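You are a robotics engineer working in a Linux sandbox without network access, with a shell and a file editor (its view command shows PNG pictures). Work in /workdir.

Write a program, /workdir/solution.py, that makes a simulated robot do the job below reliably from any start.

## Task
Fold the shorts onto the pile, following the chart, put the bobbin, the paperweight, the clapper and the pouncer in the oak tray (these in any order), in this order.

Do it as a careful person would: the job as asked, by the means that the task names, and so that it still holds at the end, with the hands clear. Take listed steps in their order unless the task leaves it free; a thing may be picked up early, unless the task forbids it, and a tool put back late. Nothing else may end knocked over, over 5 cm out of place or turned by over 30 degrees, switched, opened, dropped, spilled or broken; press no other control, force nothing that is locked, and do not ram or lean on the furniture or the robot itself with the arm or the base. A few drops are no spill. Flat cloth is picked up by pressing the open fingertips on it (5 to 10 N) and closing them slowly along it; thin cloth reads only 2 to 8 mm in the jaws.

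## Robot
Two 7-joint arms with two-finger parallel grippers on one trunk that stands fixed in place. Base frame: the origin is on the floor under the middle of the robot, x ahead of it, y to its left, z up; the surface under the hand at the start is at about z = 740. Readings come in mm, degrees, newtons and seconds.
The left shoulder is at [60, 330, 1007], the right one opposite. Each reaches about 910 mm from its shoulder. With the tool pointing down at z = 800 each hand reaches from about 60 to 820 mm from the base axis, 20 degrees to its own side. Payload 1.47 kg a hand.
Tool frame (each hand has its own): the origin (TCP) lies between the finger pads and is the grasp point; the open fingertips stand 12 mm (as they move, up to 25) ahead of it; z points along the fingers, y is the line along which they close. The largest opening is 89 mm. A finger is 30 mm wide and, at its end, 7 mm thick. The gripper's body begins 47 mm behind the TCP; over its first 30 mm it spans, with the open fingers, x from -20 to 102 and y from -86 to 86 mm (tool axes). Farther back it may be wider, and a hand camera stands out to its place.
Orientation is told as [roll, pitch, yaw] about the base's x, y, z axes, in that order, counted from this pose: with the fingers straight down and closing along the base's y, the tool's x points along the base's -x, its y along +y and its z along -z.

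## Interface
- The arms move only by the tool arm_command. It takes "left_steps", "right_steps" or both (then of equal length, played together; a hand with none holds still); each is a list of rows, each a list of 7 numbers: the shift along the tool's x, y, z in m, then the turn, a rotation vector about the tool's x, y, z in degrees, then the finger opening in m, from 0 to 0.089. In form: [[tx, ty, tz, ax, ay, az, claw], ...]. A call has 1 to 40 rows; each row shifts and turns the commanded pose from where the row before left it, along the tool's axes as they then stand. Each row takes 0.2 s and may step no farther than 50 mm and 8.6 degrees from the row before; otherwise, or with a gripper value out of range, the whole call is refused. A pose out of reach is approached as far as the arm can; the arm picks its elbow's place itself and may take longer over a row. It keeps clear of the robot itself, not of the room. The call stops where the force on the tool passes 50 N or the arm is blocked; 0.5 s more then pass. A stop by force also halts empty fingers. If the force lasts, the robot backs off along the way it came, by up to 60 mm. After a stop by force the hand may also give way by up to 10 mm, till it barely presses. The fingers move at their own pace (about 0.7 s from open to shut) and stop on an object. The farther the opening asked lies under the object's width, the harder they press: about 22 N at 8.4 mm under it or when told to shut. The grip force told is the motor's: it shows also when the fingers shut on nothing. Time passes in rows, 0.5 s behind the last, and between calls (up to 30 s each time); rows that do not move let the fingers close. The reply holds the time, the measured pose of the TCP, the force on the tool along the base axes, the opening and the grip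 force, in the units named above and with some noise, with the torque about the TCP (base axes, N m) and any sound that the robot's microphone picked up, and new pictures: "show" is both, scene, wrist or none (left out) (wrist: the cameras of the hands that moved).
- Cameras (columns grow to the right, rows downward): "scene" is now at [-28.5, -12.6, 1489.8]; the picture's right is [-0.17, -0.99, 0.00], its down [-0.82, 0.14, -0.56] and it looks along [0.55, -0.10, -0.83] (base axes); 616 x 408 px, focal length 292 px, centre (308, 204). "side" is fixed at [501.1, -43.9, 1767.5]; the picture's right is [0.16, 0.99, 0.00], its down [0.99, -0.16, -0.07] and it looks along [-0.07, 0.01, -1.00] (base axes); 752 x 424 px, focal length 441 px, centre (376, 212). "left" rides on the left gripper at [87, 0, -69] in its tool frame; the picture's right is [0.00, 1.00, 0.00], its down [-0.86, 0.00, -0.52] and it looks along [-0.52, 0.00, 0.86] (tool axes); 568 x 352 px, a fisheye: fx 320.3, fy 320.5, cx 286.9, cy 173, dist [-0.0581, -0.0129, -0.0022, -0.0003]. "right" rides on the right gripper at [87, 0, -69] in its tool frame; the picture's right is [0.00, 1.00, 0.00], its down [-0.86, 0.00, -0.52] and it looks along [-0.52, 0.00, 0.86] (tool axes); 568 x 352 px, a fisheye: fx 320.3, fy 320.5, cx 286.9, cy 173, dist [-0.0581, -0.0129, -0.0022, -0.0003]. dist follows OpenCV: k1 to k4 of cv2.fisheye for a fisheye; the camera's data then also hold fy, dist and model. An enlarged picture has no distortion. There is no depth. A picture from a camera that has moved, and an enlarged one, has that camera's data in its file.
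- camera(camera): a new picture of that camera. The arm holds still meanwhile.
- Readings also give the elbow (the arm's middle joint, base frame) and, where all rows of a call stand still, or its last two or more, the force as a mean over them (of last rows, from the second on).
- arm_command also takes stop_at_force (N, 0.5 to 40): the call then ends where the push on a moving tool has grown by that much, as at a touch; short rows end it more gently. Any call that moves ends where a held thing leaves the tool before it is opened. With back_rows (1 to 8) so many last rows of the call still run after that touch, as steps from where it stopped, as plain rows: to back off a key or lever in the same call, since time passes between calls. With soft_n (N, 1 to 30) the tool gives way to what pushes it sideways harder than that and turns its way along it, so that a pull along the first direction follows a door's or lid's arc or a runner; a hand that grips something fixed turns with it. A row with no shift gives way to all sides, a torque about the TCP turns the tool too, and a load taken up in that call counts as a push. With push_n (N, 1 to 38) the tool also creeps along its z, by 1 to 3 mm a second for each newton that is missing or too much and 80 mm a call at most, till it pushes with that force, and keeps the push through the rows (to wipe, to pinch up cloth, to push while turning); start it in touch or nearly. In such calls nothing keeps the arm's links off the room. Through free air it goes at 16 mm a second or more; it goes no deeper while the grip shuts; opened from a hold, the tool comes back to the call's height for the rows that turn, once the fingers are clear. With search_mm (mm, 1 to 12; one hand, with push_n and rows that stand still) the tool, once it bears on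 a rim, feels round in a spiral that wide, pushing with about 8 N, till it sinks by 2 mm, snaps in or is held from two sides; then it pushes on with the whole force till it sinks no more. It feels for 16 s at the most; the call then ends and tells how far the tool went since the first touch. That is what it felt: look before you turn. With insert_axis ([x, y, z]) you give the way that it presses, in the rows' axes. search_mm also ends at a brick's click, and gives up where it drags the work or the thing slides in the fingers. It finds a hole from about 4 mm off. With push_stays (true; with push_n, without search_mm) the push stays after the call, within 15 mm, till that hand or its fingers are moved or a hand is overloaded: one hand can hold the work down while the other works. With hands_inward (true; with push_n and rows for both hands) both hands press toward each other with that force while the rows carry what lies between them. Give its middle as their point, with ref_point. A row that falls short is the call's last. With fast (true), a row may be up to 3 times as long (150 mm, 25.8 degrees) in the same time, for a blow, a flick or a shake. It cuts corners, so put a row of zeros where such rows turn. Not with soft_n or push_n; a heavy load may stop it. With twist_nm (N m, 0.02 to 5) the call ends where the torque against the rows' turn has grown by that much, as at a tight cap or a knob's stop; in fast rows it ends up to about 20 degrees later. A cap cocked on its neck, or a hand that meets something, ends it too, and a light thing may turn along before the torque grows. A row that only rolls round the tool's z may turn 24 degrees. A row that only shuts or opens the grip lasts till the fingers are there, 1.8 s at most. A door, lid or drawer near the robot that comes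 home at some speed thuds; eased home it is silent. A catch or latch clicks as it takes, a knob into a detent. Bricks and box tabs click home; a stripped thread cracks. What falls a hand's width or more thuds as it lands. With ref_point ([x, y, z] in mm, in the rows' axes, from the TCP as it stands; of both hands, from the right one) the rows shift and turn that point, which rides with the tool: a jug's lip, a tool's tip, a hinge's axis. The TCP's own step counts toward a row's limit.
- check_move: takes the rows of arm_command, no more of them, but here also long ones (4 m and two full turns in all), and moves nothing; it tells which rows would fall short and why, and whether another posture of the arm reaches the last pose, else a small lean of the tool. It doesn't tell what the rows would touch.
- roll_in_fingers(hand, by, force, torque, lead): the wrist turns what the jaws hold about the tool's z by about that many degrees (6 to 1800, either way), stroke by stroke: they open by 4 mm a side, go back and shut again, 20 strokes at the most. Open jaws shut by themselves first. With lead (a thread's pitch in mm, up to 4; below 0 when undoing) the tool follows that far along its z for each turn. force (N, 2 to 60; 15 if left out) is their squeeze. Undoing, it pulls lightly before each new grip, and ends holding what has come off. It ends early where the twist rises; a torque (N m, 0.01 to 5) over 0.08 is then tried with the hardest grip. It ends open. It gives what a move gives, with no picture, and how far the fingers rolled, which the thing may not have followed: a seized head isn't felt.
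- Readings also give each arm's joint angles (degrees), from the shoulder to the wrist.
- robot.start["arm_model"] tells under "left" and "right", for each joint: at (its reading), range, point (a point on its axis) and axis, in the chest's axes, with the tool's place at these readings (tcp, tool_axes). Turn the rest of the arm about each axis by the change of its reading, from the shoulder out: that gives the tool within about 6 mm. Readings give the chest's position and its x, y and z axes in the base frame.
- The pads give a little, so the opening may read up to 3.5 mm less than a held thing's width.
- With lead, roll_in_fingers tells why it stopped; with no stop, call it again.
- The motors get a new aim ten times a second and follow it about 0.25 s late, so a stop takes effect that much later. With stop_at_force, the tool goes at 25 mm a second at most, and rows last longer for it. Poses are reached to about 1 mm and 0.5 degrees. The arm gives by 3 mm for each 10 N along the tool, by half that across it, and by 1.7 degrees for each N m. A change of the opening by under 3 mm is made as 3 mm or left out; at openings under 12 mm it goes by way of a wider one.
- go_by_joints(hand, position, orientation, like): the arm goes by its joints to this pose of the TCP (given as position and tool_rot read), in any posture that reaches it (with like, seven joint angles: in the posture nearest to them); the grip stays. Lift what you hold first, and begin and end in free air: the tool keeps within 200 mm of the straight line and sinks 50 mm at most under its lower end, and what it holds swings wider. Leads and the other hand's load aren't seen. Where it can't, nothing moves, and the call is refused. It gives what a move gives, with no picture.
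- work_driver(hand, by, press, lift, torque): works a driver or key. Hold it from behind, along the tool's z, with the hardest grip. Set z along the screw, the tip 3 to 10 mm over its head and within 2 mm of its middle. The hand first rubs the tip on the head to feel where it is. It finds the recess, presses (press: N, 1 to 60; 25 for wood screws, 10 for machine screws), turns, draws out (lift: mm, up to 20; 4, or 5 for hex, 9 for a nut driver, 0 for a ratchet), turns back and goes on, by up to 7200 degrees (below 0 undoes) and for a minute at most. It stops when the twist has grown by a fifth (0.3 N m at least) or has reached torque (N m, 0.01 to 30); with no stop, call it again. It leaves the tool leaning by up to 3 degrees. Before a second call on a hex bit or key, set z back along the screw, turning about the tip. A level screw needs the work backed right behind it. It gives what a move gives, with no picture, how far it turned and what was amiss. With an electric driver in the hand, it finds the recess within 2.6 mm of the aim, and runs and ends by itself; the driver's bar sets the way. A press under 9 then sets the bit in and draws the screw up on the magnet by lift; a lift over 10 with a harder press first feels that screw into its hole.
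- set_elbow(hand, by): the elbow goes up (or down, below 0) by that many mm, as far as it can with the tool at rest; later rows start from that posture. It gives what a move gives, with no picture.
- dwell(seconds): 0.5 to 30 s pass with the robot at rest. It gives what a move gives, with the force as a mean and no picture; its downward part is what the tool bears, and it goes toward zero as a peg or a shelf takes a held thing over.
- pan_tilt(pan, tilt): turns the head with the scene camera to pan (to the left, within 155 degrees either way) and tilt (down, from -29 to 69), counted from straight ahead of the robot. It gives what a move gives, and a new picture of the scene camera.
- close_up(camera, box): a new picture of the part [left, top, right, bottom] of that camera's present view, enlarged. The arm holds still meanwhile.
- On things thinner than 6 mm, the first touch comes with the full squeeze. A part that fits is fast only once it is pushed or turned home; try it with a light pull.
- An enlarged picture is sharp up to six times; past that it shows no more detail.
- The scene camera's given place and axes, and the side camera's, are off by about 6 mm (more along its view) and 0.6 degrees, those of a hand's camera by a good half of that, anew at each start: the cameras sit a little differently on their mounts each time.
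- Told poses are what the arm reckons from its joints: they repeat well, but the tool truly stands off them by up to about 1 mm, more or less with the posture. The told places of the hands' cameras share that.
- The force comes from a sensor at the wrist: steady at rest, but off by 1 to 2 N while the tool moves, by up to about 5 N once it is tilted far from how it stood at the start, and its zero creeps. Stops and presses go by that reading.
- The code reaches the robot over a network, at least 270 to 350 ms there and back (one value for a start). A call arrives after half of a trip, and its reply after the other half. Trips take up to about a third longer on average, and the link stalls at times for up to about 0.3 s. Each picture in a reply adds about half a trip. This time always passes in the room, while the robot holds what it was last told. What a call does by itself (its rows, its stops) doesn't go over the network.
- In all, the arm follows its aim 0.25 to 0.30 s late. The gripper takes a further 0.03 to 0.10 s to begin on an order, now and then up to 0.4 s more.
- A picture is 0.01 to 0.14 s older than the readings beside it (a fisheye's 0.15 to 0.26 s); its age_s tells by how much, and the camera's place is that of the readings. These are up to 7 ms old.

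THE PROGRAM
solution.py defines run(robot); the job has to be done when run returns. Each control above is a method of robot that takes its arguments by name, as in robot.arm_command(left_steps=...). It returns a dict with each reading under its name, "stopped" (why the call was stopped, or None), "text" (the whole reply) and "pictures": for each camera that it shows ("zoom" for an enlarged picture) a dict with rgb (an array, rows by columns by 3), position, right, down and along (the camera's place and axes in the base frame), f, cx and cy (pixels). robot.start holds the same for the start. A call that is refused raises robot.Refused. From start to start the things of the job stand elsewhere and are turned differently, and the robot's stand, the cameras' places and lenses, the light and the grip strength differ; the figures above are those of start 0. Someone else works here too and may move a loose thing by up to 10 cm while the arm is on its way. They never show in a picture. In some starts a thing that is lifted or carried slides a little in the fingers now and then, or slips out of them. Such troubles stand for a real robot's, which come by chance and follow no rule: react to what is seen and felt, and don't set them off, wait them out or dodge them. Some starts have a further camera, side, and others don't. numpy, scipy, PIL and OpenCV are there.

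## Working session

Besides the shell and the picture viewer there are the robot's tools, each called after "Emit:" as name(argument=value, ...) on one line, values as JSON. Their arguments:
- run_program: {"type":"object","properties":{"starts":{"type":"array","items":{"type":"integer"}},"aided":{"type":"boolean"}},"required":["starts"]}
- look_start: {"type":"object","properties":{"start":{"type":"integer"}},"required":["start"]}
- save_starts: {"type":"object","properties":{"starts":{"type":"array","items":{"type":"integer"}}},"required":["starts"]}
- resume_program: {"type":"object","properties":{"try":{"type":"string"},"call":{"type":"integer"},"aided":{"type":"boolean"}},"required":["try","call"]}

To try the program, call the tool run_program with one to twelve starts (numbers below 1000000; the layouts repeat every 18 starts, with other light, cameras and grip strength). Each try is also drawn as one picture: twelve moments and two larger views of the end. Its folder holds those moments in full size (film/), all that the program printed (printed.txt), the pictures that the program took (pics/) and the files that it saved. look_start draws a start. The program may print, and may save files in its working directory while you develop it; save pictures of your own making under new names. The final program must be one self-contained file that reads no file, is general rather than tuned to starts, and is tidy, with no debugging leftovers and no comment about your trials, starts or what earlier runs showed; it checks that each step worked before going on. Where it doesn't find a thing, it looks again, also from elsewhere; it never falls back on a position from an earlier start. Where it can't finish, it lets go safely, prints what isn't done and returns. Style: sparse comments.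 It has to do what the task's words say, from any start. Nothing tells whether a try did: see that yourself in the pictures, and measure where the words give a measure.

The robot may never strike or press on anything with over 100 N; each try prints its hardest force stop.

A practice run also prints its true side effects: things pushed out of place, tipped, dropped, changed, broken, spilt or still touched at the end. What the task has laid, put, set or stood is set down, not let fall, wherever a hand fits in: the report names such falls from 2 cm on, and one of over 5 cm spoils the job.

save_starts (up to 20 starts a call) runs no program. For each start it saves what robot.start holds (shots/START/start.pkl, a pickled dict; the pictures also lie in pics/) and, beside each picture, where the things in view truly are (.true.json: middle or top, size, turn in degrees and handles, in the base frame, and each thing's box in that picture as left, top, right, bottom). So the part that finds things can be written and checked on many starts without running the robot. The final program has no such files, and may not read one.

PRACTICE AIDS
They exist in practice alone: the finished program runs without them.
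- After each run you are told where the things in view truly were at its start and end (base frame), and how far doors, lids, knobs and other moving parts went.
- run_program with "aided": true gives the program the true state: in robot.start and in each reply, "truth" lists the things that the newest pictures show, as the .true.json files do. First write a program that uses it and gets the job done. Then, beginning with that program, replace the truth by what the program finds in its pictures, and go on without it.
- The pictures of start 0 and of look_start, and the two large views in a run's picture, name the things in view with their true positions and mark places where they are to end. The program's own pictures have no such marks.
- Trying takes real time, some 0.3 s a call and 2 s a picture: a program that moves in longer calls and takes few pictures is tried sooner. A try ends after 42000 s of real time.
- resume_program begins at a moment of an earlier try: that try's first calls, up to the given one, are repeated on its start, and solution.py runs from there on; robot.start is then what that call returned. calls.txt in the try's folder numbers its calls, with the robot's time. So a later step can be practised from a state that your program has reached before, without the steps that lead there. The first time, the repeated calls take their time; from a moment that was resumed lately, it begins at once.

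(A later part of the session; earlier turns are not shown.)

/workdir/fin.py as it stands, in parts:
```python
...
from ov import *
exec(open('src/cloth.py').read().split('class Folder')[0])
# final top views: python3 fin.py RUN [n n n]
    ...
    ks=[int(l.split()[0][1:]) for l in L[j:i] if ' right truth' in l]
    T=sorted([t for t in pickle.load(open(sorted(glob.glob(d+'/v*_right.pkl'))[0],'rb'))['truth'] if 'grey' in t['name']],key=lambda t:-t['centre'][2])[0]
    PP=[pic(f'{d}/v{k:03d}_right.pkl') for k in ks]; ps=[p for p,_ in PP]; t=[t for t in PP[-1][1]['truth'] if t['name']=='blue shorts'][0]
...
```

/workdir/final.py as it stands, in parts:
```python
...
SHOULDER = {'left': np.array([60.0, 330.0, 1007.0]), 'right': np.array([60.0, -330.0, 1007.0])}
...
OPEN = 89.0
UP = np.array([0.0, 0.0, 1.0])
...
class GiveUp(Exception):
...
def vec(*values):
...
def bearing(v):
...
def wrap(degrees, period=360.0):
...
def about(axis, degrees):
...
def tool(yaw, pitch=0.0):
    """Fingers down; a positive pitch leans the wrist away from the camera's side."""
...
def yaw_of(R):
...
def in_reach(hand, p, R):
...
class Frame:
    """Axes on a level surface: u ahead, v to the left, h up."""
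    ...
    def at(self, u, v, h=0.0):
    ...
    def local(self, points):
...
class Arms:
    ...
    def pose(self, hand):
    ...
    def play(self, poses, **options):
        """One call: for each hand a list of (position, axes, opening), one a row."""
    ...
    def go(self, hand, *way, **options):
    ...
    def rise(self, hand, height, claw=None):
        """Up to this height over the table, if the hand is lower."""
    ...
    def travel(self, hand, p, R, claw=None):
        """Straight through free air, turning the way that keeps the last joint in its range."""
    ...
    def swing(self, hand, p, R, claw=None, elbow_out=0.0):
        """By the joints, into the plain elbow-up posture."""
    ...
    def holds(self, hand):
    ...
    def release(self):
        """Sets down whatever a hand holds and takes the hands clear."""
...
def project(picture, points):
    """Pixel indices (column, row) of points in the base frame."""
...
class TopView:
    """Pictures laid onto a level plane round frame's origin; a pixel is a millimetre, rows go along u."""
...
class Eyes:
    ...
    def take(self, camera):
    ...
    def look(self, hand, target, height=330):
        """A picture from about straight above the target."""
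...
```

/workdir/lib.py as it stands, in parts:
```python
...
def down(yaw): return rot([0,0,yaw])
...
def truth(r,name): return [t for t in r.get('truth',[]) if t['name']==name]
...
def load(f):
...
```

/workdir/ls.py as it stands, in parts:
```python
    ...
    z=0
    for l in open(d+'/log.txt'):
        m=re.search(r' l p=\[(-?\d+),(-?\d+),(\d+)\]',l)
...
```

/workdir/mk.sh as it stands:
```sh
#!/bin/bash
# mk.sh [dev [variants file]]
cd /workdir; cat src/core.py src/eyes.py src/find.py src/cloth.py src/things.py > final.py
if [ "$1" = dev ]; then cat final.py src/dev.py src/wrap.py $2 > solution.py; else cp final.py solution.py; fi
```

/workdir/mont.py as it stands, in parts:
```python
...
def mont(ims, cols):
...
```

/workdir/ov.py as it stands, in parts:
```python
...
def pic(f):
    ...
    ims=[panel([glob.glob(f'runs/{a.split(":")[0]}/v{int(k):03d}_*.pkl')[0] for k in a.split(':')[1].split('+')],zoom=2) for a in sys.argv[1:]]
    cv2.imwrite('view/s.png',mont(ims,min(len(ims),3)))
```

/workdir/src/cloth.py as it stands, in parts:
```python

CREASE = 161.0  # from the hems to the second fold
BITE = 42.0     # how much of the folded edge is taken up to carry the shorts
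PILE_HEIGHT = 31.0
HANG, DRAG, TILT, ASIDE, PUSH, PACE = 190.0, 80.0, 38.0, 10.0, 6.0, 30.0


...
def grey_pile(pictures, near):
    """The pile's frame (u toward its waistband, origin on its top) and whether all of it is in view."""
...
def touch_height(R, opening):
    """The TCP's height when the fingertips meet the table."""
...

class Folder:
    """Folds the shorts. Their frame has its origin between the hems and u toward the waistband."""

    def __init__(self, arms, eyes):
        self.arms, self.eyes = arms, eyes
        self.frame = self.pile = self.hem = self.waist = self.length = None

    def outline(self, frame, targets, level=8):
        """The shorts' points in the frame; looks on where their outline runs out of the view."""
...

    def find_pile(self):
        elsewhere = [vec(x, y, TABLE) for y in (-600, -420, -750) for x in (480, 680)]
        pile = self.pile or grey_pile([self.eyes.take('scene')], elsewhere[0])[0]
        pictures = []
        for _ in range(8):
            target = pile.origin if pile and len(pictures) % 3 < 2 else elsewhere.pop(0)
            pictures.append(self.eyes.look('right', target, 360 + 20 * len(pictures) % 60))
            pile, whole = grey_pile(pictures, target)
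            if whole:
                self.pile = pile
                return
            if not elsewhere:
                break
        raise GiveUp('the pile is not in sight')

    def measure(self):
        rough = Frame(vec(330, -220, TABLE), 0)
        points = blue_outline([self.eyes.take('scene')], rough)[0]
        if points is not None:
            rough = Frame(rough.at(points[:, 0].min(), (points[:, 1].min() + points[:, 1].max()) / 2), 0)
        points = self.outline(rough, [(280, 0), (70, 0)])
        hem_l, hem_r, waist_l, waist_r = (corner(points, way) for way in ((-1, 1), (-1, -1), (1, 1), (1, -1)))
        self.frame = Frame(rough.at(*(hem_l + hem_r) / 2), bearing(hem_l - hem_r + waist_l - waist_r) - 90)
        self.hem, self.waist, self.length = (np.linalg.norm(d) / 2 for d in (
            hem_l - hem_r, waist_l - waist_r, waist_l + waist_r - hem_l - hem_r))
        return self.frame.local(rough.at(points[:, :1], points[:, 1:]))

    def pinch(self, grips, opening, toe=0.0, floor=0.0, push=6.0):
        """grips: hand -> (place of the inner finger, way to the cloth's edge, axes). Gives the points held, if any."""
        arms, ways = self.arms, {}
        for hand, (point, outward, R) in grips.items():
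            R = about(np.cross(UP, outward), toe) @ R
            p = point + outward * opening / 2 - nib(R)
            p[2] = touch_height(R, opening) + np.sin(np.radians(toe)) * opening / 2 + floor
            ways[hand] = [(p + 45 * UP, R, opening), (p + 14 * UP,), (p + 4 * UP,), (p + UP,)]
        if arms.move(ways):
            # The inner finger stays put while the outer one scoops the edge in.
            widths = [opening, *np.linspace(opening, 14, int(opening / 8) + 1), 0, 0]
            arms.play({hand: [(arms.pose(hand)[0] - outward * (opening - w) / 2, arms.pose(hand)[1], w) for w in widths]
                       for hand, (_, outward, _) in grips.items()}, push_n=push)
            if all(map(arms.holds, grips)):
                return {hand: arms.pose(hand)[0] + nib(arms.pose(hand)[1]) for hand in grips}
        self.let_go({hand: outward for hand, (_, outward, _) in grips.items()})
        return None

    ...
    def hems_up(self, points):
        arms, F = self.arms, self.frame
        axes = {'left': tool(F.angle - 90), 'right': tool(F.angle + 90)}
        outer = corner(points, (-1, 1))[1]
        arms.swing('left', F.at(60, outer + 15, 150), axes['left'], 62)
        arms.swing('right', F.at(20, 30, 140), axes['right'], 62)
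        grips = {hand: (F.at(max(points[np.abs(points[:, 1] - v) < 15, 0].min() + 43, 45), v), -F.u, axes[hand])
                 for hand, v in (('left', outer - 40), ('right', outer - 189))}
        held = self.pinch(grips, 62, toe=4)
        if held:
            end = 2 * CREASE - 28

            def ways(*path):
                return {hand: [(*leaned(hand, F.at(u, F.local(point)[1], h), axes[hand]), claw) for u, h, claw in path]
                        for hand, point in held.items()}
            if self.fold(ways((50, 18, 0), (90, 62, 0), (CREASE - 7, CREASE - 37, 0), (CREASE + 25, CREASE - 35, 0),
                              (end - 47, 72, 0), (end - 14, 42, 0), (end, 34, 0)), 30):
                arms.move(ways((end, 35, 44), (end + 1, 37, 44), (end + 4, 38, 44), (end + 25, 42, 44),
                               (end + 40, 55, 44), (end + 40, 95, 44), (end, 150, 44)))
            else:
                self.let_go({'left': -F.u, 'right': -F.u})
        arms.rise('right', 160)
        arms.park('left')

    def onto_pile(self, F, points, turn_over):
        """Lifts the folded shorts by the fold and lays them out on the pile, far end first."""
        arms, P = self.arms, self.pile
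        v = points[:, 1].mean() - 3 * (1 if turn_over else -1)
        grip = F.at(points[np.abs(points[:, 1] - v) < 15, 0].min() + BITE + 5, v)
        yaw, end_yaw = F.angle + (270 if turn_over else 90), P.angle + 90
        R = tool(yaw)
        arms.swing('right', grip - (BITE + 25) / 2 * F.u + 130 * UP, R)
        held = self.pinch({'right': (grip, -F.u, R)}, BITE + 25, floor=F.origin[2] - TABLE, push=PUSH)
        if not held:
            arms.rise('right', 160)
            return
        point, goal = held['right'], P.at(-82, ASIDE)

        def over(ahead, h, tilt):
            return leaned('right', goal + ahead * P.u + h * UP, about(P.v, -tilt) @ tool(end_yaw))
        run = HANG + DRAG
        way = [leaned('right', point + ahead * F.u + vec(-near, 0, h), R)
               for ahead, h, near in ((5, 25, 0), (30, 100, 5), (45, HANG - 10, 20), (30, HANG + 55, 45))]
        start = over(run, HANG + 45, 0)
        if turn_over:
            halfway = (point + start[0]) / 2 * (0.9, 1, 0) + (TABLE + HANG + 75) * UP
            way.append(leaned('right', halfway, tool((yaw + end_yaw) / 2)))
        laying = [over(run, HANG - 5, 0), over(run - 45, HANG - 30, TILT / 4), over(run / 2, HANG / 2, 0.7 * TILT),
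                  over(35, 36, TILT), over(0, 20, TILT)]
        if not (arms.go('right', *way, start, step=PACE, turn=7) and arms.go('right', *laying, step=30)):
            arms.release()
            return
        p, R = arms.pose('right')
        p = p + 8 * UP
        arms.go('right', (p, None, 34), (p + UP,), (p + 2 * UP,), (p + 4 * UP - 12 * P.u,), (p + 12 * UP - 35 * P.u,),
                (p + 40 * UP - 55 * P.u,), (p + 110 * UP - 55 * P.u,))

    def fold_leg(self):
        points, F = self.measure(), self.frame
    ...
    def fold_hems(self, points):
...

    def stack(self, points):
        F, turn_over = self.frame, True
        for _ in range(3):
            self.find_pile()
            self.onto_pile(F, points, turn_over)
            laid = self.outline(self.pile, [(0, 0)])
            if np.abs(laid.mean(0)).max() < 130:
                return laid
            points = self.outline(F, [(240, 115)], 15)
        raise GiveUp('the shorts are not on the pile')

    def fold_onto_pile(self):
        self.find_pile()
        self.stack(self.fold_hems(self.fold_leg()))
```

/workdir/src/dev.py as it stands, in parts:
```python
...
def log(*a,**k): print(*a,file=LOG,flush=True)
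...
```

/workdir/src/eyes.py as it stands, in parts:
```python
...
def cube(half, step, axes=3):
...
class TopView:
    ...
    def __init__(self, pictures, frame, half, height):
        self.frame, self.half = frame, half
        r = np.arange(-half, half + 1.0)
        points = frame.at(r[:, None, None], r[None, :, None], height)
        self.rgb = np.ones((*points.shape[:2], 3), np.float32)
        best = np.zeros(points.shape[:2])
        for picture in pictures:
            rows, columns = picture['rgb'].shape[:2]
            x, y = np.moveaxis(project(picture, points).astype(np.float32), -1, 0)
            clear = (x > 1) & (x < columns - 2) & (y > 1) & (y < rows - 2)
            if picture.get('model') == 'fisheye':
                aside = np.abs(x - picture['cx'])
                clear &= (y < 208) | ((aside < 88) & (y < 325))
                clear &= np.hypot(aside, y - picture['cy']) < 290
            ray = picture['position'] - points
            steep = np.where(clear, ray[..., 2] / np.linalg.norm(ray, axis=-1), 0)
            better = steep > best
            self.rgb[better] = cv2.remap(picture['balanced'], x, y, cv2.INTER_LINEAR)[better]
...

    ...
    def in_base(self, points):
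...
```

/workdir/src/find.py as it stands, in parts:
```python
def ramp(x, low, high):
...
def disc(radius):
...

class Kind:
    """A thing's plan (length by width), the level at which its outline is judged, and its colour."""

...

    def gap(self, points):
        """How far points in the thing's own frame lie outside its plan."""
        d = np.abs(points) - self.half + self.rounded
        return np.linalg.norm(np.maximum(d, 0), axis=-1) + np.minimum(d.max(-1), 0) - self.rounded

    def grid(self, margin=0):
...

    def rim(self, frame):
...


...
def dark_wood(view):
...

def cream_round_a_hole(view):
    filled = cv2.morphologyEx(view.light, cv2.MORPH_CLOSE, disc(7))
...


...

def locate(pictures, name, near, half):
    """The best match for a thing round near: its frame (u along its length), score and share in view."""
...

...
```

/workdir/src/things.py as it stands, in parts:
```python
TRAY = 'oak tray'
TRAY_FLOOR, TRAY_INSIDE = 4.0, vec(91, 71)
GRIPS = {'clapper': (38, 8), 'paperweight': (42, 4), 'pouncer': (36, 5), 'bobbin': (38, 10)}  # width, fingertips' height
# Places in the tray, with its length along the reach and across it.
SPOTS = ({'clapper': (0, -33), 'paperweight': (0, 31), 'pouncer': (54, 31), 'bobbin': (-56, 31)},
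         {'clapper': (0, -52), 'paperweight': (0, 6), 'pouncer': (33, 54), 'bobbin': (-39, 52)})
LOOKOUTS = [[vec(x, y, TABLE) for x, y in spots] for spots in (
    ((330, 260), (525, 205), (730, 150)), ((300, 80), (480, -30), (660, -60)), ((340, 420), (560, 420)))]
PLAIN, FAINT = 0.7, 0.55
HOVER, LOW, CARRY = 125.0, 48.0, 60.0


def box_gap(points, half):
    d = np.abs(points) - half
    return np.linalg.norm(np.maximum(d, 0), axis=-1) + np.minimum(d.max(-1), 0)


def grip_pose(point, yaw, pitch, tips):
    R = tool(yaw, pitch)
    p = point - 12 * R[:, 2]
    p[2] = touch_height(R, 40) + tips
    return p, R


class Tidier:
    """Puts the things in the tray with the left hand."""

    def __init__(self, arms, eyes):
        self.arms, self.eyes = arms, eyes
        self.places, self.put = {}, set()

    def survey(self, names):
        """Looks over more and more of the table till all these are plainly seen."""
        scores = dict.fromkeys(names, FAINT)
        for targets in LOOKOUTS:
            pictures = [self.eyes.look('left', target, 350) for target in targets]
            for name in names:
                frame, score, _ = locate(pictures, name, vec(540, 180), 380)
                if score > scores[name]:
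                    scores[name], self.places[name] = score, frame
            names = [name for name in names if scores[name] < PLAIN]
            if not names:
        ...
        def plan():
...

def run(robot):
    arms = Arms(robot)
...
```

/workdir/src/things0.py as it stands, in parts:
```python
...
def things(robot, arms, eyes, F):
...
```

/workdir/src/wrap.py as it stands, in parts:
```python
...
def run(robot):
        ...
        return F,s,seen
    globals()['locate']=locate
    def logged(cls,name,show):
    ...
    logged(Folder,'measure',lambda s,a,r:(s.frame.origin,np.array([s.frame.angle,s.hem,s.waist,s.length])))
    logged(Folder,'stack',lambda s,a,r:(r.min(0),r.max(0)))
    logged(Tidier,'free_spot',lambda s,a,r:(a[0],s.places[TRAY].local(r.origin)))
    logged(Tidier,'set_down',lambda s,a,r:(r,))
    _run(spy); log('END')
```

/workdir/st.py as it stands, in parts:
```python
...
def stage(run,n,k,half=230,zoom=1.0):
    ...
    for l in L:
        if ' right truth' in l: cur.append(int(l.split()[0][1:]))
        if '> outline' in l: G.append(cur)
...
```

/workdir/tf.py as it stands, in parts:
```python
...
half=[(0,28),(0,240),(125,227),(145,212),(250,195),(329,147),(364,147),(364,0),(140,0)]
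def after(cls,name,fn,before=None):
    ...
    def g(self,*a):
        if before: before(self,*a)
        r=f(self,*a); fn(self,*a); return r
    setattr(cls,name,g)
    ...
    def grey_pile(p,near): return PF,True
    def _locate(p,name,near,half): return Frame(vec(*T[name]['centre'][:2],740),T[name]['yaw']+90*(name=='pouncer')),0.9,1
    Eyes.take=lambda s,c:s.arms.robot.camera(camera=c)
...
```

Emit:
resume_program(try="015_start22", call=56, aided=true)

```text
start 22: the program ran to its end; ended at 156 s after 18 calls; force stops 0; side effects: none; picture: runs/019_start22/film.png
truly, at the start (base frame, mm): blue shorts middle [584.0, -250.0, 743.0], its own corners (two of the hem, then the upper outer ends) [[403.0, -10.0, 748.0], [403.0, -490.0, 748.0], [767.0, -397.0, 748.0], [766.0, -105.0, 752.0]], the middle of its top edge [767.0, -250.0, 742.0], 100% lying open; bobbin middle [463.0, 47.0, 760.0], turned -86.0 degrees; hem tray top [742.0, 126.0, 744.0], turned -79.0 degrees; paperweight middle [511.0, 117.0, 758.0], turned 116.0 degrees; clapper middle [550.0, 228.0, 756.0], turned -106.0 degrees; pouncer middle [555.0, 22.0, 753.0], turned -65.0 degrees; oak tray middle [742.0, 126.0, 752.0], turned -79.0 degrees
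truly, at the end (base frame, mm): blue shorts middle [690.0, -640.0, 782.0], its own corners (two of the hem, then the upper outer ends) [[682.0, -688.0, 774.0], [692.0, -787.0, 772.0], [747.0, -733.0, 772.0], [766.0, -720.0, 788.0]], the middle of its top edge [827.0, -621.0, 772.0], 31% lying open; bobbin middle [463.0, 47.0, 760.0], turned -86.0 degrees; hem tray top [742.0, 126.0, 744.0], turned -79.0 degrees; paperweight middle [511.0, 117.0, 758.0], turned 116.0 degrees; clapper middle [550.0, 228.0, 756.0], turned -106.0 degrees; pouncer middle [555.0, 22.0, 753.0], turned -65.0 degrees; folded grey shorts middle [706.0, -669.0, 763.0], turned -120.0 degrees; folded grey shorts middle [717.0, -648.0, 747.0], turned -123.0 degrees; oak tray middle [742.0, 126.0, 752.0], turned -79.0 degrees
[-123. -111.] [ 86. 118.]
```

Emit:
resume_program(try="015_start22", call=56, aided=true)

```text
start 22: the program ran to its end; ended at 159 s after 18 calls; force stops 0; side effects: none; picture: runs/020_start22/film.png
truly, at the start (base frame, mm): blue shorts middle [584.0, -250.0, 743.0], its own corners (two of the hem, then the upper outer ends) [[403.0, -10.0, 748.0], [403.0, -490.0, 748.0], [767.0, -397.0, 748.0], [766.0, -105.0, 752.0]], the middle of its top edge [767.0, -250.0, 742.0], 100% lying open; bobbin middle [463.0, 47.0, 760.0], turned -86.0 degrees; hem tray top [742.0, 126.0, 744.0], turned -79.0 degrees; paperweight middle [511.0, 117.0, 758.0], turned 116.0 degrees; clapper middle [550.0, 228.0, 756.0], turned -106.0 degrees; pouncer middle [555.0, 22.0, 753.0], turned -65.0 degrees; oak tray middle [742.0, 126.0, 752.0], turned -79.0 degrees
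truly, at the end (base frame, mm): blue shorts middle [676.0, -627.0, 781.0], its own corners (two of the hem, then the upper outer ends) [[677.0, -715.0, 772.0], [700.0, -766.0, 772.0], [746.0, -711.0, 772.0], [760.0, -698.0, 789.0]], the middle of its top edge [805.0, -598.0, 772.0], 30% lying open; bobbin middle [463.0, 47.0, 760.0], turned -86.0 degrees; hem tray top [742.0, 126.0, 744.0], turned -79.0 degrees; paperweight middle [511.0, 117.0, 758.0], turned 116.0 degrees; clapper middle [550.0, 228.0, 756.0], turned -106.0 degrees; pouncer middle [555.0, 22.0, 753.0], turned -65.0 degrees; folded grey shorts middle [706.0, -669.0, 763.0], turned -120.0 degrees; folded grey shorts middle [717.0, -648.0, 747.0], turned -123.0 degrees; oak tray middle [742.0, 126.0, 752.0], turned -79.0 degrees
[-140. -105.] [ 63. 124.]
```

```bash
cd /workdir; cat > cmp.py <<'E'
import sys,glob
from ov import *
exec(open('src/cloth.py').read().split('class Folder')[0])
ims=[]
for d in [glob.glob(f'runs/{a}_start*')[0] for a in sys.argv[1:]]:
    L=open(d+'/log.txt').read().split('\n')
    T=sorted([t for f in sorted(glob.glob(d+'/v*_right.pkl')) for t in pickle.load(open(f,'rb'))['truth'] if 'grey' in t['name']],key=lambda t:-t['centre'][2])[0]
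    j=max(k for k,l in enumerate(L) if ' arm_c' in l and ' w=8' not in l)
    ps=[pic(f"{d}/v{int(l.split()[0][1:]):03d}_right.pkl")[0] for l in L[j:] if ' right truth' in l]
    U=Frame(vec(*T['centre'][:2],740),T['yaw']+90); v=TopView(ps,U,170,42)
    im=np.clip(v.rgb[::-1,::-1,::-1]**0.75*300,0,255).astype(np.uint8).copy()
    cv2.rectangle(im,(170-121,170-110),(170+121,170+110),(0,0,255),1); cv2.putText(im,L[0],(3,14),0,0.5,(0,0,200),1); ims.append(im)
    print(d,[l.split(' w=')[1][:12] for l in L if 'arm_c' in l])
cv2.imwrite('view/s.png',mont(ims,4))
E
python3 cmp.py 018 019 020
```

```text
runs/018_start22 ['70.3 g=2.4 q', '10.0 g=22.4 ', '7.9 g=17.8 q', '7.9 g=17.7 q', '7.9 g=17.3 q', '34.0 g=0.1 q', '88.8 g=0.0 q']
runs/019_start22 ['80.4 g=2.5 q', '12.8 g=20.5 ', '10.0 g=14.5 ', '10.0 g=14.6 ', '10.0 g=14.9 ', '34.0 g=0.0 q', '88.8 g=0.1 q']
runs/020_start22 ['89.5 g=1.9 q', '17.2 g=21.6 ', '12.8 g=21.3 ', '12.4 g=20.1 ', '12.4 g=20.2 ', '34.4 g=0.1 q', '88.8 g=0.2 q']
```

View /workdir/view/s.png

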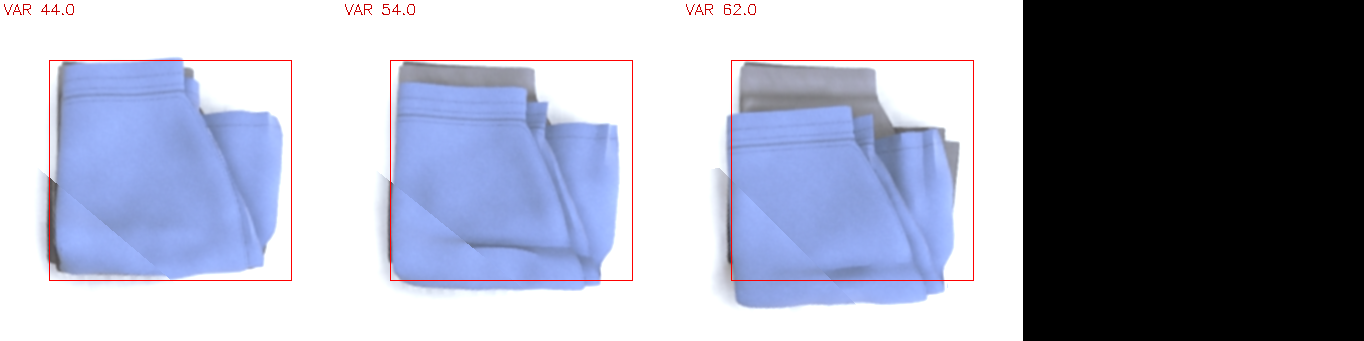

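```bash
cd /workdir; python3 - <<'E'
s=open('src/cloth.py').read()
s=s.replace("CREASE = 161.0","CREASE = 163.0").replace("BITE = 42.0 ","BITE = 45.0 ")
s=s.replace("HANG, DRAG, TILT, ASIDE, PUSH, PACE = 190.0, 80.0, 38.0, 10.0, 6.0, 30.0\n","PILE_HALF = vec(110, 121)\nHANG, DRAG, TILT = 190.0, 80.0, 38.0\n")
a=s.index('    def find_pile(self)'); b=s.index('    def measure(self)')
s=s[:a]+'''    def find_pile(self):
        pile = self.pile or grey_pile([self.eyes.take('scene')], vec(550, -600))[0]
        pictures = []
        for elsewhere in (vec(x, y, TABLE) for y in (-600, -420, -750) for x in (480, 680)):
            target = pile.origin if pile else elsewhere
            pictures.append(self.eyes.look('right', target, 360 + 20 * len(pictures)))
            pile, whole = grey_pile(pictures, target)
            if whole:
                self.pile = pile
                return
        raise GiveUp('the pile is not in sight')

'''+s[b:]
s=s.replace("toe=0.0, floor=0.0, push=6.0):","toe=0.0, floor=0.0):").replace("push_n=push)","push_n=6)").replace(", push=PUSH)",")").replace("step=PACE","step=30")
s=s.replace('''        arms, P = self.arms, self.pile
        v = points''','''        # The narrow waist end swings to the right as it hangs; the way of laying makes up for that.
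        arms, P = self.arms, Frame(self.pile.at(-80, 8), self.pile.angle + 3)
        v = points''')
s=s.replace("point, goal = held['right'], P.at(-82, ASIDE)","point = held['right']").replace("goal + ahead * P.u + h * UP,","P.at(ahead, 0, h),")
a=s.index('    def stack(self')
s=s[:a]+'''    def stack(self, points):
        """Gives how far the shorts' edges lie from the pile's."""
        source, turn_over = self.frame, True
        for _ in range(3):
            self.find_pile()
            self.onto_pile(source, points, turn_over)
            if self.lies_at(source, points):
                points = self.outline(source, [points.mean(0)], 15)
                continue
            laid = self.outline(self.pile, [(0, 0)])
            ends = np.array([laid.min(0), laid.max(0)])
            misfit = np.abs(ends - (-PILE_HALF, PILE_HALF)).max()
            if np.abs(np.ptp(ends, axis=0) - 2 * PILE_HALF).max() > 45:
                raise GiveUp('the shorts came undone on the way to the pile')
            if misfit < 28 or not turn_over:
                return misfit
            source, points, turn_over = self.pile, laid, False
        raise GiveUp('the folded shorts cannot be lifted')
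'''
s=s.replace('''            self.onto_pile(source, points, turn_over)
            if self.lies_at(source, points):
''','''            if not self.onto_pile(source, points, turn_over):
''')
s=s.replace('''            arms.rise('right', 160)
            return
''','''            arms.rise('right', 160)
            return False
''').replace('''            arms.release()
            return
''','''            arms.release()
            return False
''').replace('''(p + 110 * UP - 55 * P.u,))
''','''(p + 110 * UP - 55 * P.u,))
        return True
''')
s+='''
    def fold_onto_pile(self):
        self.find_pile()
        misfit = self.stack(self.fold_hems(self.fold_leg()))
        if misfit > 28:
            print(f'Not done well: an edge of the shorts lies {misfit:.0f} mm off the pile.')
'''
open('src/cloth.py','w').write(s)
E
python3 - <<'E'
import sys,glob
sys.path.insert(0,'/workdir')
from ov import *
ims=[]
for n in (20,23,27,29):
  for name in ('bobbin','pouncer'):
    best=None
    for f in sorted(glob.glob(f'runs/015_start{n}/v*_left.pkl')):
        r=pickle.load(open(f,'rb')); p=r['pictures']['left']; t=[t for t in r['truth'] if t['name']==name]
        if not t: continue
        c=vec(*t[0]['centre']); x,y=project({**p,'position':np.array(p['position'])},c); ray=np.array(p['position'])-c
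        if not(45<y<260 and 50<x<520): continue
        s=np.hypot(*ray[:2])/ray[2]/np.linalg.norm(ray)
        if best is None or s>best[0]: best=s,p['rgb'][int(y)-45:int(y)+45,int(x)-50:int(x)+50,::-1]
    ims.append(cv2.resize(best[1],None,fx=2,fy=2,interpolation=cv2.INTER_CUBIC))
cv2.imwrite('view/s.png',mont(ims,8))
E
```

```text
(no output)
```

View /workdir/view/s.png

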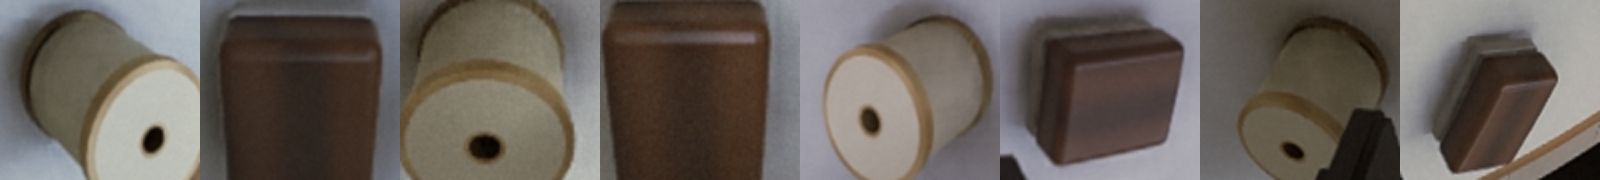

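```bash
cd /workdir; python3 - <<'E'
s=open('src/find.py').read()
s=s.replace('''class Kind:''','''def box_gap(points, half):
    """How far points lie outside a rectangle round the origin; below 0 inside it."""
    d = np.abs(points) - half
    return np.linalg.norm(np.maximum(d, 0), axis=-1) + np.minimum(d.max(-1), 0)


class Kind:''')
s=s.replace('''        """How far points in the thing's own frame lie outside its plan."""
        d = np.abs(points) - self.half + self.rounded
        return np.linalg.norm(np.maximum(d, 0), axis=-1) + np.minimum(d.max(-1), 0) - self.rounded
''','''        return box_gap(points, self.half - self.rounded) - self.rounded
''')
a=s.index('def cream_round_a_hole')
s=s[:a]+'''def cream(view):
    return ramp(view.warm, 0.03, 0.08) * ramp(view.warm, 0.45, 0.3) * ramp(view.light, 0.35, 0.55)


def cream_round_a_hole(view):
    hole = view.light < 0.55 * cv2.morphologyEx(view.light, cv2.MORPH_CLOSE, disc(7))
    return np.maximum(cream(view), hole) * cv2.dilate(hole.astype(np.uint8), disc(13))


def cream_or_dark_wood(view):
    return np.maximum(cream(view), dark_wood(view))


def any_wood(view):
    return ramp(view.warm, 0.1, 0.4)


TRAY = 'oak tray'
KINDS = {'clapper': Kind(118, 38, 27, pale_wood, 18), 'paperweight': Kind(42, 42, 12, brass, 21),
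         'pouncer': Kind(48, 36, 20, dark_wood, 2), 'bobbin': Kind(34, 34, 40, cream_round_a_hole, 17),
         TRAY: Kind(190, 150, 24, any_wood, 6)}
TIPPED = {'pouncer': Kind(38, 38, 28, cream_or_dark_wood, 19), 'bobbin': Kind(38, 38, 24, cream, 19)}


def locate(pictures, kind, near, half, others=()):
    """The score and frame (u along its length) of the best match round near, apart from others (kind, frame)."""
    view = TopView(pictures, Frame(vec(*near[:2], TABLE), 0), half, kind.level)
    colour = kind.colour(view) * view.seen
    for other, frame in others:
        colour *= other.gap(frame.local(view.points)) > 3
    signed = ((2 * colour - 1) * view.seen).astype(np.float32)
    grid = kind.grid(14)

    def match(angle):
        gap = kind.gap(Frame((0, 0, 0), angle).local(grid))
        inside, ring = ramp(gap, 1, -5) * ramp(gap, -30, -20), ramp(gap, -1, 7) * ramp(gap, 14, 10)
        kernel = (inside / inside.sum() - ring / ring.sum()) / 2
        scores = cv2.filter2D(signed, -1, kernel.astype(np.float32), borderType=cv2.BORDER_CONSTANT)
        return scores.max(), angle, np.unravel_index(scores.argmax(), scores.shape)
    score, angle, peak = max(map(match, [0] if kind.round else range(0, 180, 10)))
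    if not kind.round:
        score, angle, peak = max(map(match, angle + np.arange(-6, 7, 1.5)))
    frame = Frame(view.in_base(vec(*peak) - half), angle)
    if not kind.round:
        points = frame.local(view.points[colour > 0.5])
        ends = points[(np.abs(points) < kind.half * (1, 0.5) + (14, 0)).all(1), 0]
        if len(ends) and abs(np.ptp(ends) - 2 * kind.half[0] - 5) < 12:
            frame = Frame(frame.at((ends.min() + ends.max()) / 2, 0), angle)
    return float(score), frame
'''
open('src/find.py','w').write(s)
s=open('src/eyes.py').read()
s=s.replace("        points = frame.at(r[:, None, None]","        self.points = points = frame.at(r[:, None, None]")
open('src/eyes.py','w').write(s)
s=open('src/things.py').read()
run=s[s.index('def run(robot)'):]
open('src/things.py','w').write('''

TRAY_FLOOR, TRAY_INSIDE = 4.0, vec(91, 71)
GRIPS = {'clapper': (38, 8), 'paperweight': (42, 4), 'pouncer': (36, 5), 'bobbin': (38, 10)}  # width, fingertips' height
# Places in the tray, with its length along the reach and across it.
SPOTS = ({'clapper': (0, -33), 'paperweight': (0, 31), 'pouncer': (54, 31), 'bobbin': (-56, 31)},
         {'clapper': (0, -52), 'paperweight': (0, 6), 'pouncer': (33, 54), 'bobbin': (-39, 52)})
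LOOKOUTS = [[vec(x, y, TABLE) for x, y in spots] for spots in (
    ((330, 260), (525, 205), (730, 150)), ((300, 80), (480, -30), (660, -60)), ((340, 420), (560, 420)))]
PLAIN, FAINT = 0.7, 0.55
HOVER, LOW, CARRY = 125.0, 48.0, 60.0


def grip_pose(point, yaw, pitch, tips):
    R = tool(yaw, pitch)
    p = point - 12 * R[:, 2]
    p[2] = touch_height(R, 40) + tips
    return p, R


class Tidier:
    """Puts the things in the tray with the left hand."""

    def __init__(self, arms, eyes):
        self.arms, self.eyes = arms, eyes
        self.kinds, self.places = dict(KINDS), {}
        self.put, self.dropped = set(), set()

    def sight(self, name, pictures, near, half, least=FAINT):
        """Notes where the thing is and gives the score, if that beats least. What was dropped may lie on its side."""
        kinds, others = [(KINDS[name], 0)], []
        if name in self.dropped:
            kinds += [(TIPPED[name], 0.1)] if name in TIPPED else []
            others = [(self.kinds[other], self.places[other]) for other in GRIPS if other != name]
        best = None
        for kind, handicap in kinds:
            score, frame = locate(pictures, kind, near, half, others)
            if score - handicap > (best or least):
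                best, self.kinds[name], self.places[name] = score - handicap, kind, frame
        return best

    def survey(self, names):
        """Looks over more and more of the table till all these are plainly seen."""
        scores = dict.fromkeys(names, FAINT)
        for targets in LOOKOUTS:
            pictures = [self.eyes.look('left', target, 350) for target in targets]
            for name in names:
                scores[name] = self.sight(name, pictures, vec(540, 180), 380, scores[name]) or scores[name]
            names = [name for name in names if scores[name] < PLAIN]
            if not names:
                return
        for name in names:
            if scores[name] == FAINT:
                raise GiveUp(f'the {name} is not in sight')

    def spot(self, name, picture, half):
        """Finds a thing again near its last place; tells how far it is from there, or None."""
        last = self.places[name]
        if not self.sight(name, [picture], last.origin, half):
            return None
        kind, frame = self.kinds[name], self.places[name]
        turned = 0 if kind.round else np.radians(abs(wrap(frame.angle - last.angle, 180)))
        return np.linalg.norm((frame.origin - last.origin)[:2]) + turned * kind.half[0] / 2

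    def in_tray(self, name):
        place, kind = self.places[name], self.kinds[name]
        ends = place.at(vec(-1, 1)[:, None] * (kind.half[0] - 12), 0)
        return box_gap(self.places[TRAY].local(ends), TRAY_INSIDE).max() < 0

    def check_tray(self):
        """Finds the tray again, and strikes off what was put in it but is not there."""
        for height in (310, 350, 330, 370):
            picture = self.eyes.look('left', self.places[TRAY].origin, height)
            moved = self.spot(TRAY, picture, 230)
            if moved is None:
                self.survey([TRAY])
            elif moved < 25:
                break
        for name in sorted(self.put):
            if self.spot(name, picture, 130) is None:
                self.dropped.add(name)
                self.survey([name])
            if not self.in_tray(name):
                self.put.remove(name)

    def rims(self, names):
        return np.concatenate([self.kinds[name].rim(self.places[name]) for name in names])

    def best_grip(self, name):
        """The yaw that leaves the open fingers the most room, and that room."""
        place = self.places[name]
        natural = bearing(place.origin - SHOULDER['left']) + 180
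        yaws = natural + (np.arange(-90, 91, 10) if self.kinds[name].round else wrap(vec(place.angle) - natural, 180))
        others = self.rims(other for other in self.places if other != name)

        def room(yaw):
            beside = np.abs(Frame(place.origin, yaw).local(others)) - (0, GRIPS[name][0] / 2 + 10)
            return min(box_gap(beside, (15, 10)).min(), 20) - abs(yaw - natural) / 50
        yaw = max(yaws, key=room)
        return yaw, room(yaw)

    def free_spot(self, name):
        """Where the thing is to lie: its planned place or, if that is taken, the nearest with room for the fingers."""
        tray, kind = self.places[TRAY], self.kinds[name]
        away = bearing(tray.origin - SHOULDER['left'])
        T = Frame(tray.origin, away + wrap(tray.angle - away, 90))
        across = int(abs(wrap(tray.angle - T.angle, 180)) > 45)
        inside, fingers = np.roll(TRAY_INSIDE, across), vec(15, GRIPS[name][0] / 2 + 12.5)
        spots = SPOTS[across][name] + cube(150, 3, 2)
        spots = spots[(np.abs(spots) < inside - 15).all(1)]
        d = T.local(self.rims(other for other in GRIPS if other != name)) - spots[:, None]
        room = np.minimum(np.minimum(kind.gap(d), box_gap(d, fingers)).min(1),
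                          (inside - np.abs(spots) - np.maximum(kind.half, fingers)).min(1))
        best = (np.minimum(room, 5) - np.linalg.norm(spots - SPOTS[across][name], axis=1) / 100).argmax()
        return Frame(T.at(*spots[best]), T.angle + 180)

    def plan_grip(self, name, goal):
        """The grip's pose, its pitch (the least that reaches both the thing and the goal) and the opening."""
        (width, tips), (yaw, room), at = GRIPS[name], self.best_grip(name), self.places[name].origin
        pitch = next((a for a in range(40) if all(in_reach('left', *grip_pose(point, y, a, tips + HOVER))
                                                  for point, y in ((at, yaw), (goal.origin, goal.angle)))), 40)
        margin = np.clip(24 + 2 * room, 12, 32 if name in self.dropped else 24)
        return *grip_pose(at, yaw, pitch, tips + TRAY_FLOOR * self.in_tray(name)), pitch, width + margin

    def take_up(self, name, goal):
        """Grips and lifts the thing. Gives the grip's pose and pitch."""
        arms, width, blocked = self.arms, GRIPS[name][0], 0
        for _ in range(8):
            p, R, _, _ = self.plan_grip(name, goal)
            arms.rise('left', 150)
            arms.swing('left', p + HOVER * UP, R, OPEN)
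            moved = self.spot(name, self.eyes.take('left'), 170)
            if moved is None:
                self.survey([name])
            if moved is None or moved > 20:
                continue
            p, R, pitch, opening = self.plan_grip(name, goal)
            arms.go('left', (p + LOW * UP, R))
            moved = self.spot(name, self.eyes.take('left'), 110)
            if moved is not None and moved > 14 or moved is None and not blocked:
                blocked += moved is None
                continue
            arms.go('left', (p + (LOW - 2) * UP, R, opening))
            if not arms.go('left', (p,), stop_at_force=8):
                blocked += 1
                if blocked < 2 or arms.pose('left')[0][2] > p[2] + 26:
                    continue
                p = arms.pose('left')[0] + 2 * UP
            arms.play({'left': [(p, R, w) for w in (width + 10, width, 0, 0)]})
            if abs(arms.width('left') - width) < (16 if name in self.dropped else 7):
                arms.go('left', (p + 20 * UP,), (p + (CARRY + TRAY_FLOOR) * UP,), step=25)
                return p, R, pitch
            arms.play({'left': [(p, R, max(opening, arms.width('left') + 10))] * 3})
        raise GiveUp(f'the {name} cannot be gripped')

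    def set_down(self, p, R):
        """Lowers what the hand holds to this pose and lets go, unless it is lost or meets something on the way."""
        arms = self.arms
        if arms.holds('left') and not arms.travel('left', p + CARRY * UP, R) and arms.holds('left'):
            arms.swing('left', p + HOVER * UP, R)
        if not arms.holds('left'):
            return False
        if arms.go('left', (p + 30 * UP,), stop_at_force=6):
            arms.go('left', (p - 11 * UP,), step=4, stop_at_force=4)
        q, width = arms.pose('left')[0], arms.width('left')
        if q[2] > p[2] + 16 or not arms.holds('left'):
            arms.go('left', (p + CARRY * UP,))
            return False
        arms.go('left', (q, None, width + 11), (q,), (q + 25 * UP,), (q + CARRY * UP,))
        return True

    def move_to_tray(self, name):
        arms, goal = self.arms, self.free_spot(name)
        p, R, pitch = self.take_up(name, goal)
        q, Q = grip_pose(goal.origin, goal.angle, pitch, 0)
        q[2] = p[2] + TRAY_FLOOR * (not self.in_tray(name))
        if self.set_down(q, Q):
            self.places[name] = goal
            self.put.add(name)
        elif not (arms.holds('left') and self.set_down(p, R)):
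            p, R = arms.pose('left')
            self.places[name] = Frame(vec(*(p + 12 * R[:, 2])[:2], TABLE), yaw_of(R))
            self.dropped.add(name)
            arms.release()
            if self.spot(name, self.eyes.look('left', self.places[name].origin, 300), 200) is None:
                self.survey([name])
            if self.in_tray(name) and self.best_grip(name)[1] < -6:
                self.put.add(name)
        arms.rise('left', 150)

    def put_in_tray(self):
        self.survey([TRAY, *GRIPS])
        for _ in range(14):
            self.check_tray()
            left = [name for name in GRIPS if name not in self.put]
            if not left:
                return
            self.move_to_tray(max(left, key=lambda name: (name in self.dropped, min(self.best_grip(name)[1], 3))))
        raise GiveUp('the things do not stay in the tray')


'''+run)
s=open('src/wrap.py').read()
a=s.index('    def locate('); b=s.index("    globals()['locate']")
s=s[:a]+'''    def locate(pictures,kind,near,half,others=()):
        name=next(k for k,v in [*KINDS.items(),*TIPPED.items()] if v is kind)
        s,F=_locate(pictures,kind,near,half,others); t=spy.truth.get(name)
        log('  locate',name+'*'*(kind is not KINDS[name]),F.origin[:2],f'a={F.angle:.0f} s={s:.2f} seen=1',*(['err',F.origin[:2]-t['centre'][:2],round(wrap(F.angle-t['yaw']-90*(name=='pouncer'),180)),'tilt',t.get('tilt'),t.get('foot_top_z')] if t else []))
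        return s,F
'''+s[b:]
s=s.replace("lambda s,a,r:(r.min(0),r.max(0)))","lambda s,a,r:(r,))")
open('src/wrap.py','w').write(s)
s=open('tf.py').read()
s=s.replace("def _locate(p,name,near,half): return Frame(vec(*T[name]['centre'][:2],740),T[name]['yaw']+90*(name=='pouncer')),0.9,1","def _locate(p,kind,near,half,o):\n        name=next(k for k,v in KINDS.items() if v is kind); return 0.9,Frame(vec(*T[name]['centre'][:2],740),T[name]['yaw']+90*(name=='pouncer'))")
s=s.replace("r=f(self,*a); fn(self,*a); return r","r=f(self,*a); fn(self,*a); return r")
open('tf.py','w').write(s)
E
echo > src/v.py; ./mk.sh dev src/v.py; python3 tf.py 0 4 9
cat > src/v.py <<'E'
# practice only: things alone, with drops made on purpose
Folder.fold_onto_pile=lambda s:None
_sd=Tidier.set_down; _tu=Tidier.take_up; DROPS={}
def tu(self,name,goal): self.cur=name; return _tu(self,name,goal)
def sd(self,p,R):
    import os
    n=int(os.getcwd().split('start')[-1]); rng=np.random.default_rng(n*7+list(GRIPS).index(self.cur)); arms=self.arms
    pick=[list(GRIPS)[n%4],list(GRIPS)[(n//4+n+1)%4]]
    if self.cur in pick and self.cur not in DROPS and arms.holds('left'):
        f=DROPS[self.cur]=rng.choice([0.25,0.5,0.6,0.7,0.8,1.0]); a,A=arms.pose('left'); b=p+CARRY*UP; w=arms.width('left')
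        tilt=rng.choice([0,0,55]) if f<0.4 or self.cur!='clapper' else 0
        log('  > DROP',self.cur,f,tilt)
        c=a+f*(b-a); d=(b-a)/np.linalg.norm(b-a)
        arms.travel('left',c-50*d+tilt/3*UP,about(UP,f*wrap(yaw_of(R)-yaw_of(A)))@A@about([0,1,0],-tilt*0.7 if f>0.55 else tilt))
        arms.go('left',(c-10*d,),(c+25*d,None,w+12)); arms.play({'left':[(*arms.pose('left'),0)]*4})
    return _sd(self,p,R)
Tidier.set_down=sd; Tidier.take_up=tu
E
./mk.sh dev src/v.py
```

```text
0 [ 303. -200.] t 307 calls 140 gap 149 39 y 371 28 J7 157 [] 
4 [ 403. -250.] t 309 calls 141 gap 143 26 y 353 64 J7 152 [] 
9 [ 403. -250.] t 305 calls 140 gap 143 26 y 356 72 J7 149 [] 
```

```bash
cd /workdir; python3 - <<'E'
s=open('src/things.py').read()
s=s.replace('''tells how far it is from there, or None."""''','''tells how far it is from there (GONE if not seen)."""''')
s=s.replace('''last.origin, half):
            return None''','''last.origin, half):
            return GONE''')
s=s.replace("PLAIN, FAINT = 0.7, 0.55\n","PLAIN, FAINT = 0.7, 0.55\nGONE = np.inf\n")
s=s.replace('''            if moved is None:
                self.survey([TRAY])''','''            if moved == GONE:
                self.survey([TRAY])''').replace("picture, 130) is None:","picture, 130) == GONE:").replace("300), 200) is None:","300), 200) == GONE:")
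s=s.replace('''        arms, width, blocked = self.arms, GRIPS[name][0], 0
        for _ in range(8):''','''        arms, width = self.arms, GRIPS[name][0]
        for attempt in range(8):''')
s=s.replace('''            if moved is None:
                self.survey([name])
            if moved is None or moved > 20:''','''            if moved == GONE:
                self.survey([name])
            if moved > 20:''')
s=s.replace('''            moved = self.spot(name, self.eyes.take('left'), 110)
            if moved is not None and moved > 14 or moved is None and not blocked:
                blocked += moved is None
                continue
''','''            if attempt < 4 and self.spot(name, self.eyes.take('left'), 110) > 14:
                continue
''').replace('''                blocked += 1
                if blocked < 2 or arms''','''                # Beside a thing that leans on something, the fingers may not get all the way down.
                if attempt < 2 or arms''')
open('src/things.py','w').write(s)
E
sed -i 's/-tilt\*0.7 if f>0.55 else tilt/tilt/' src/v.py; ./mk.sh dev src/v.py; grep -n "is None" src/things.py
```

```text
(no output)
```

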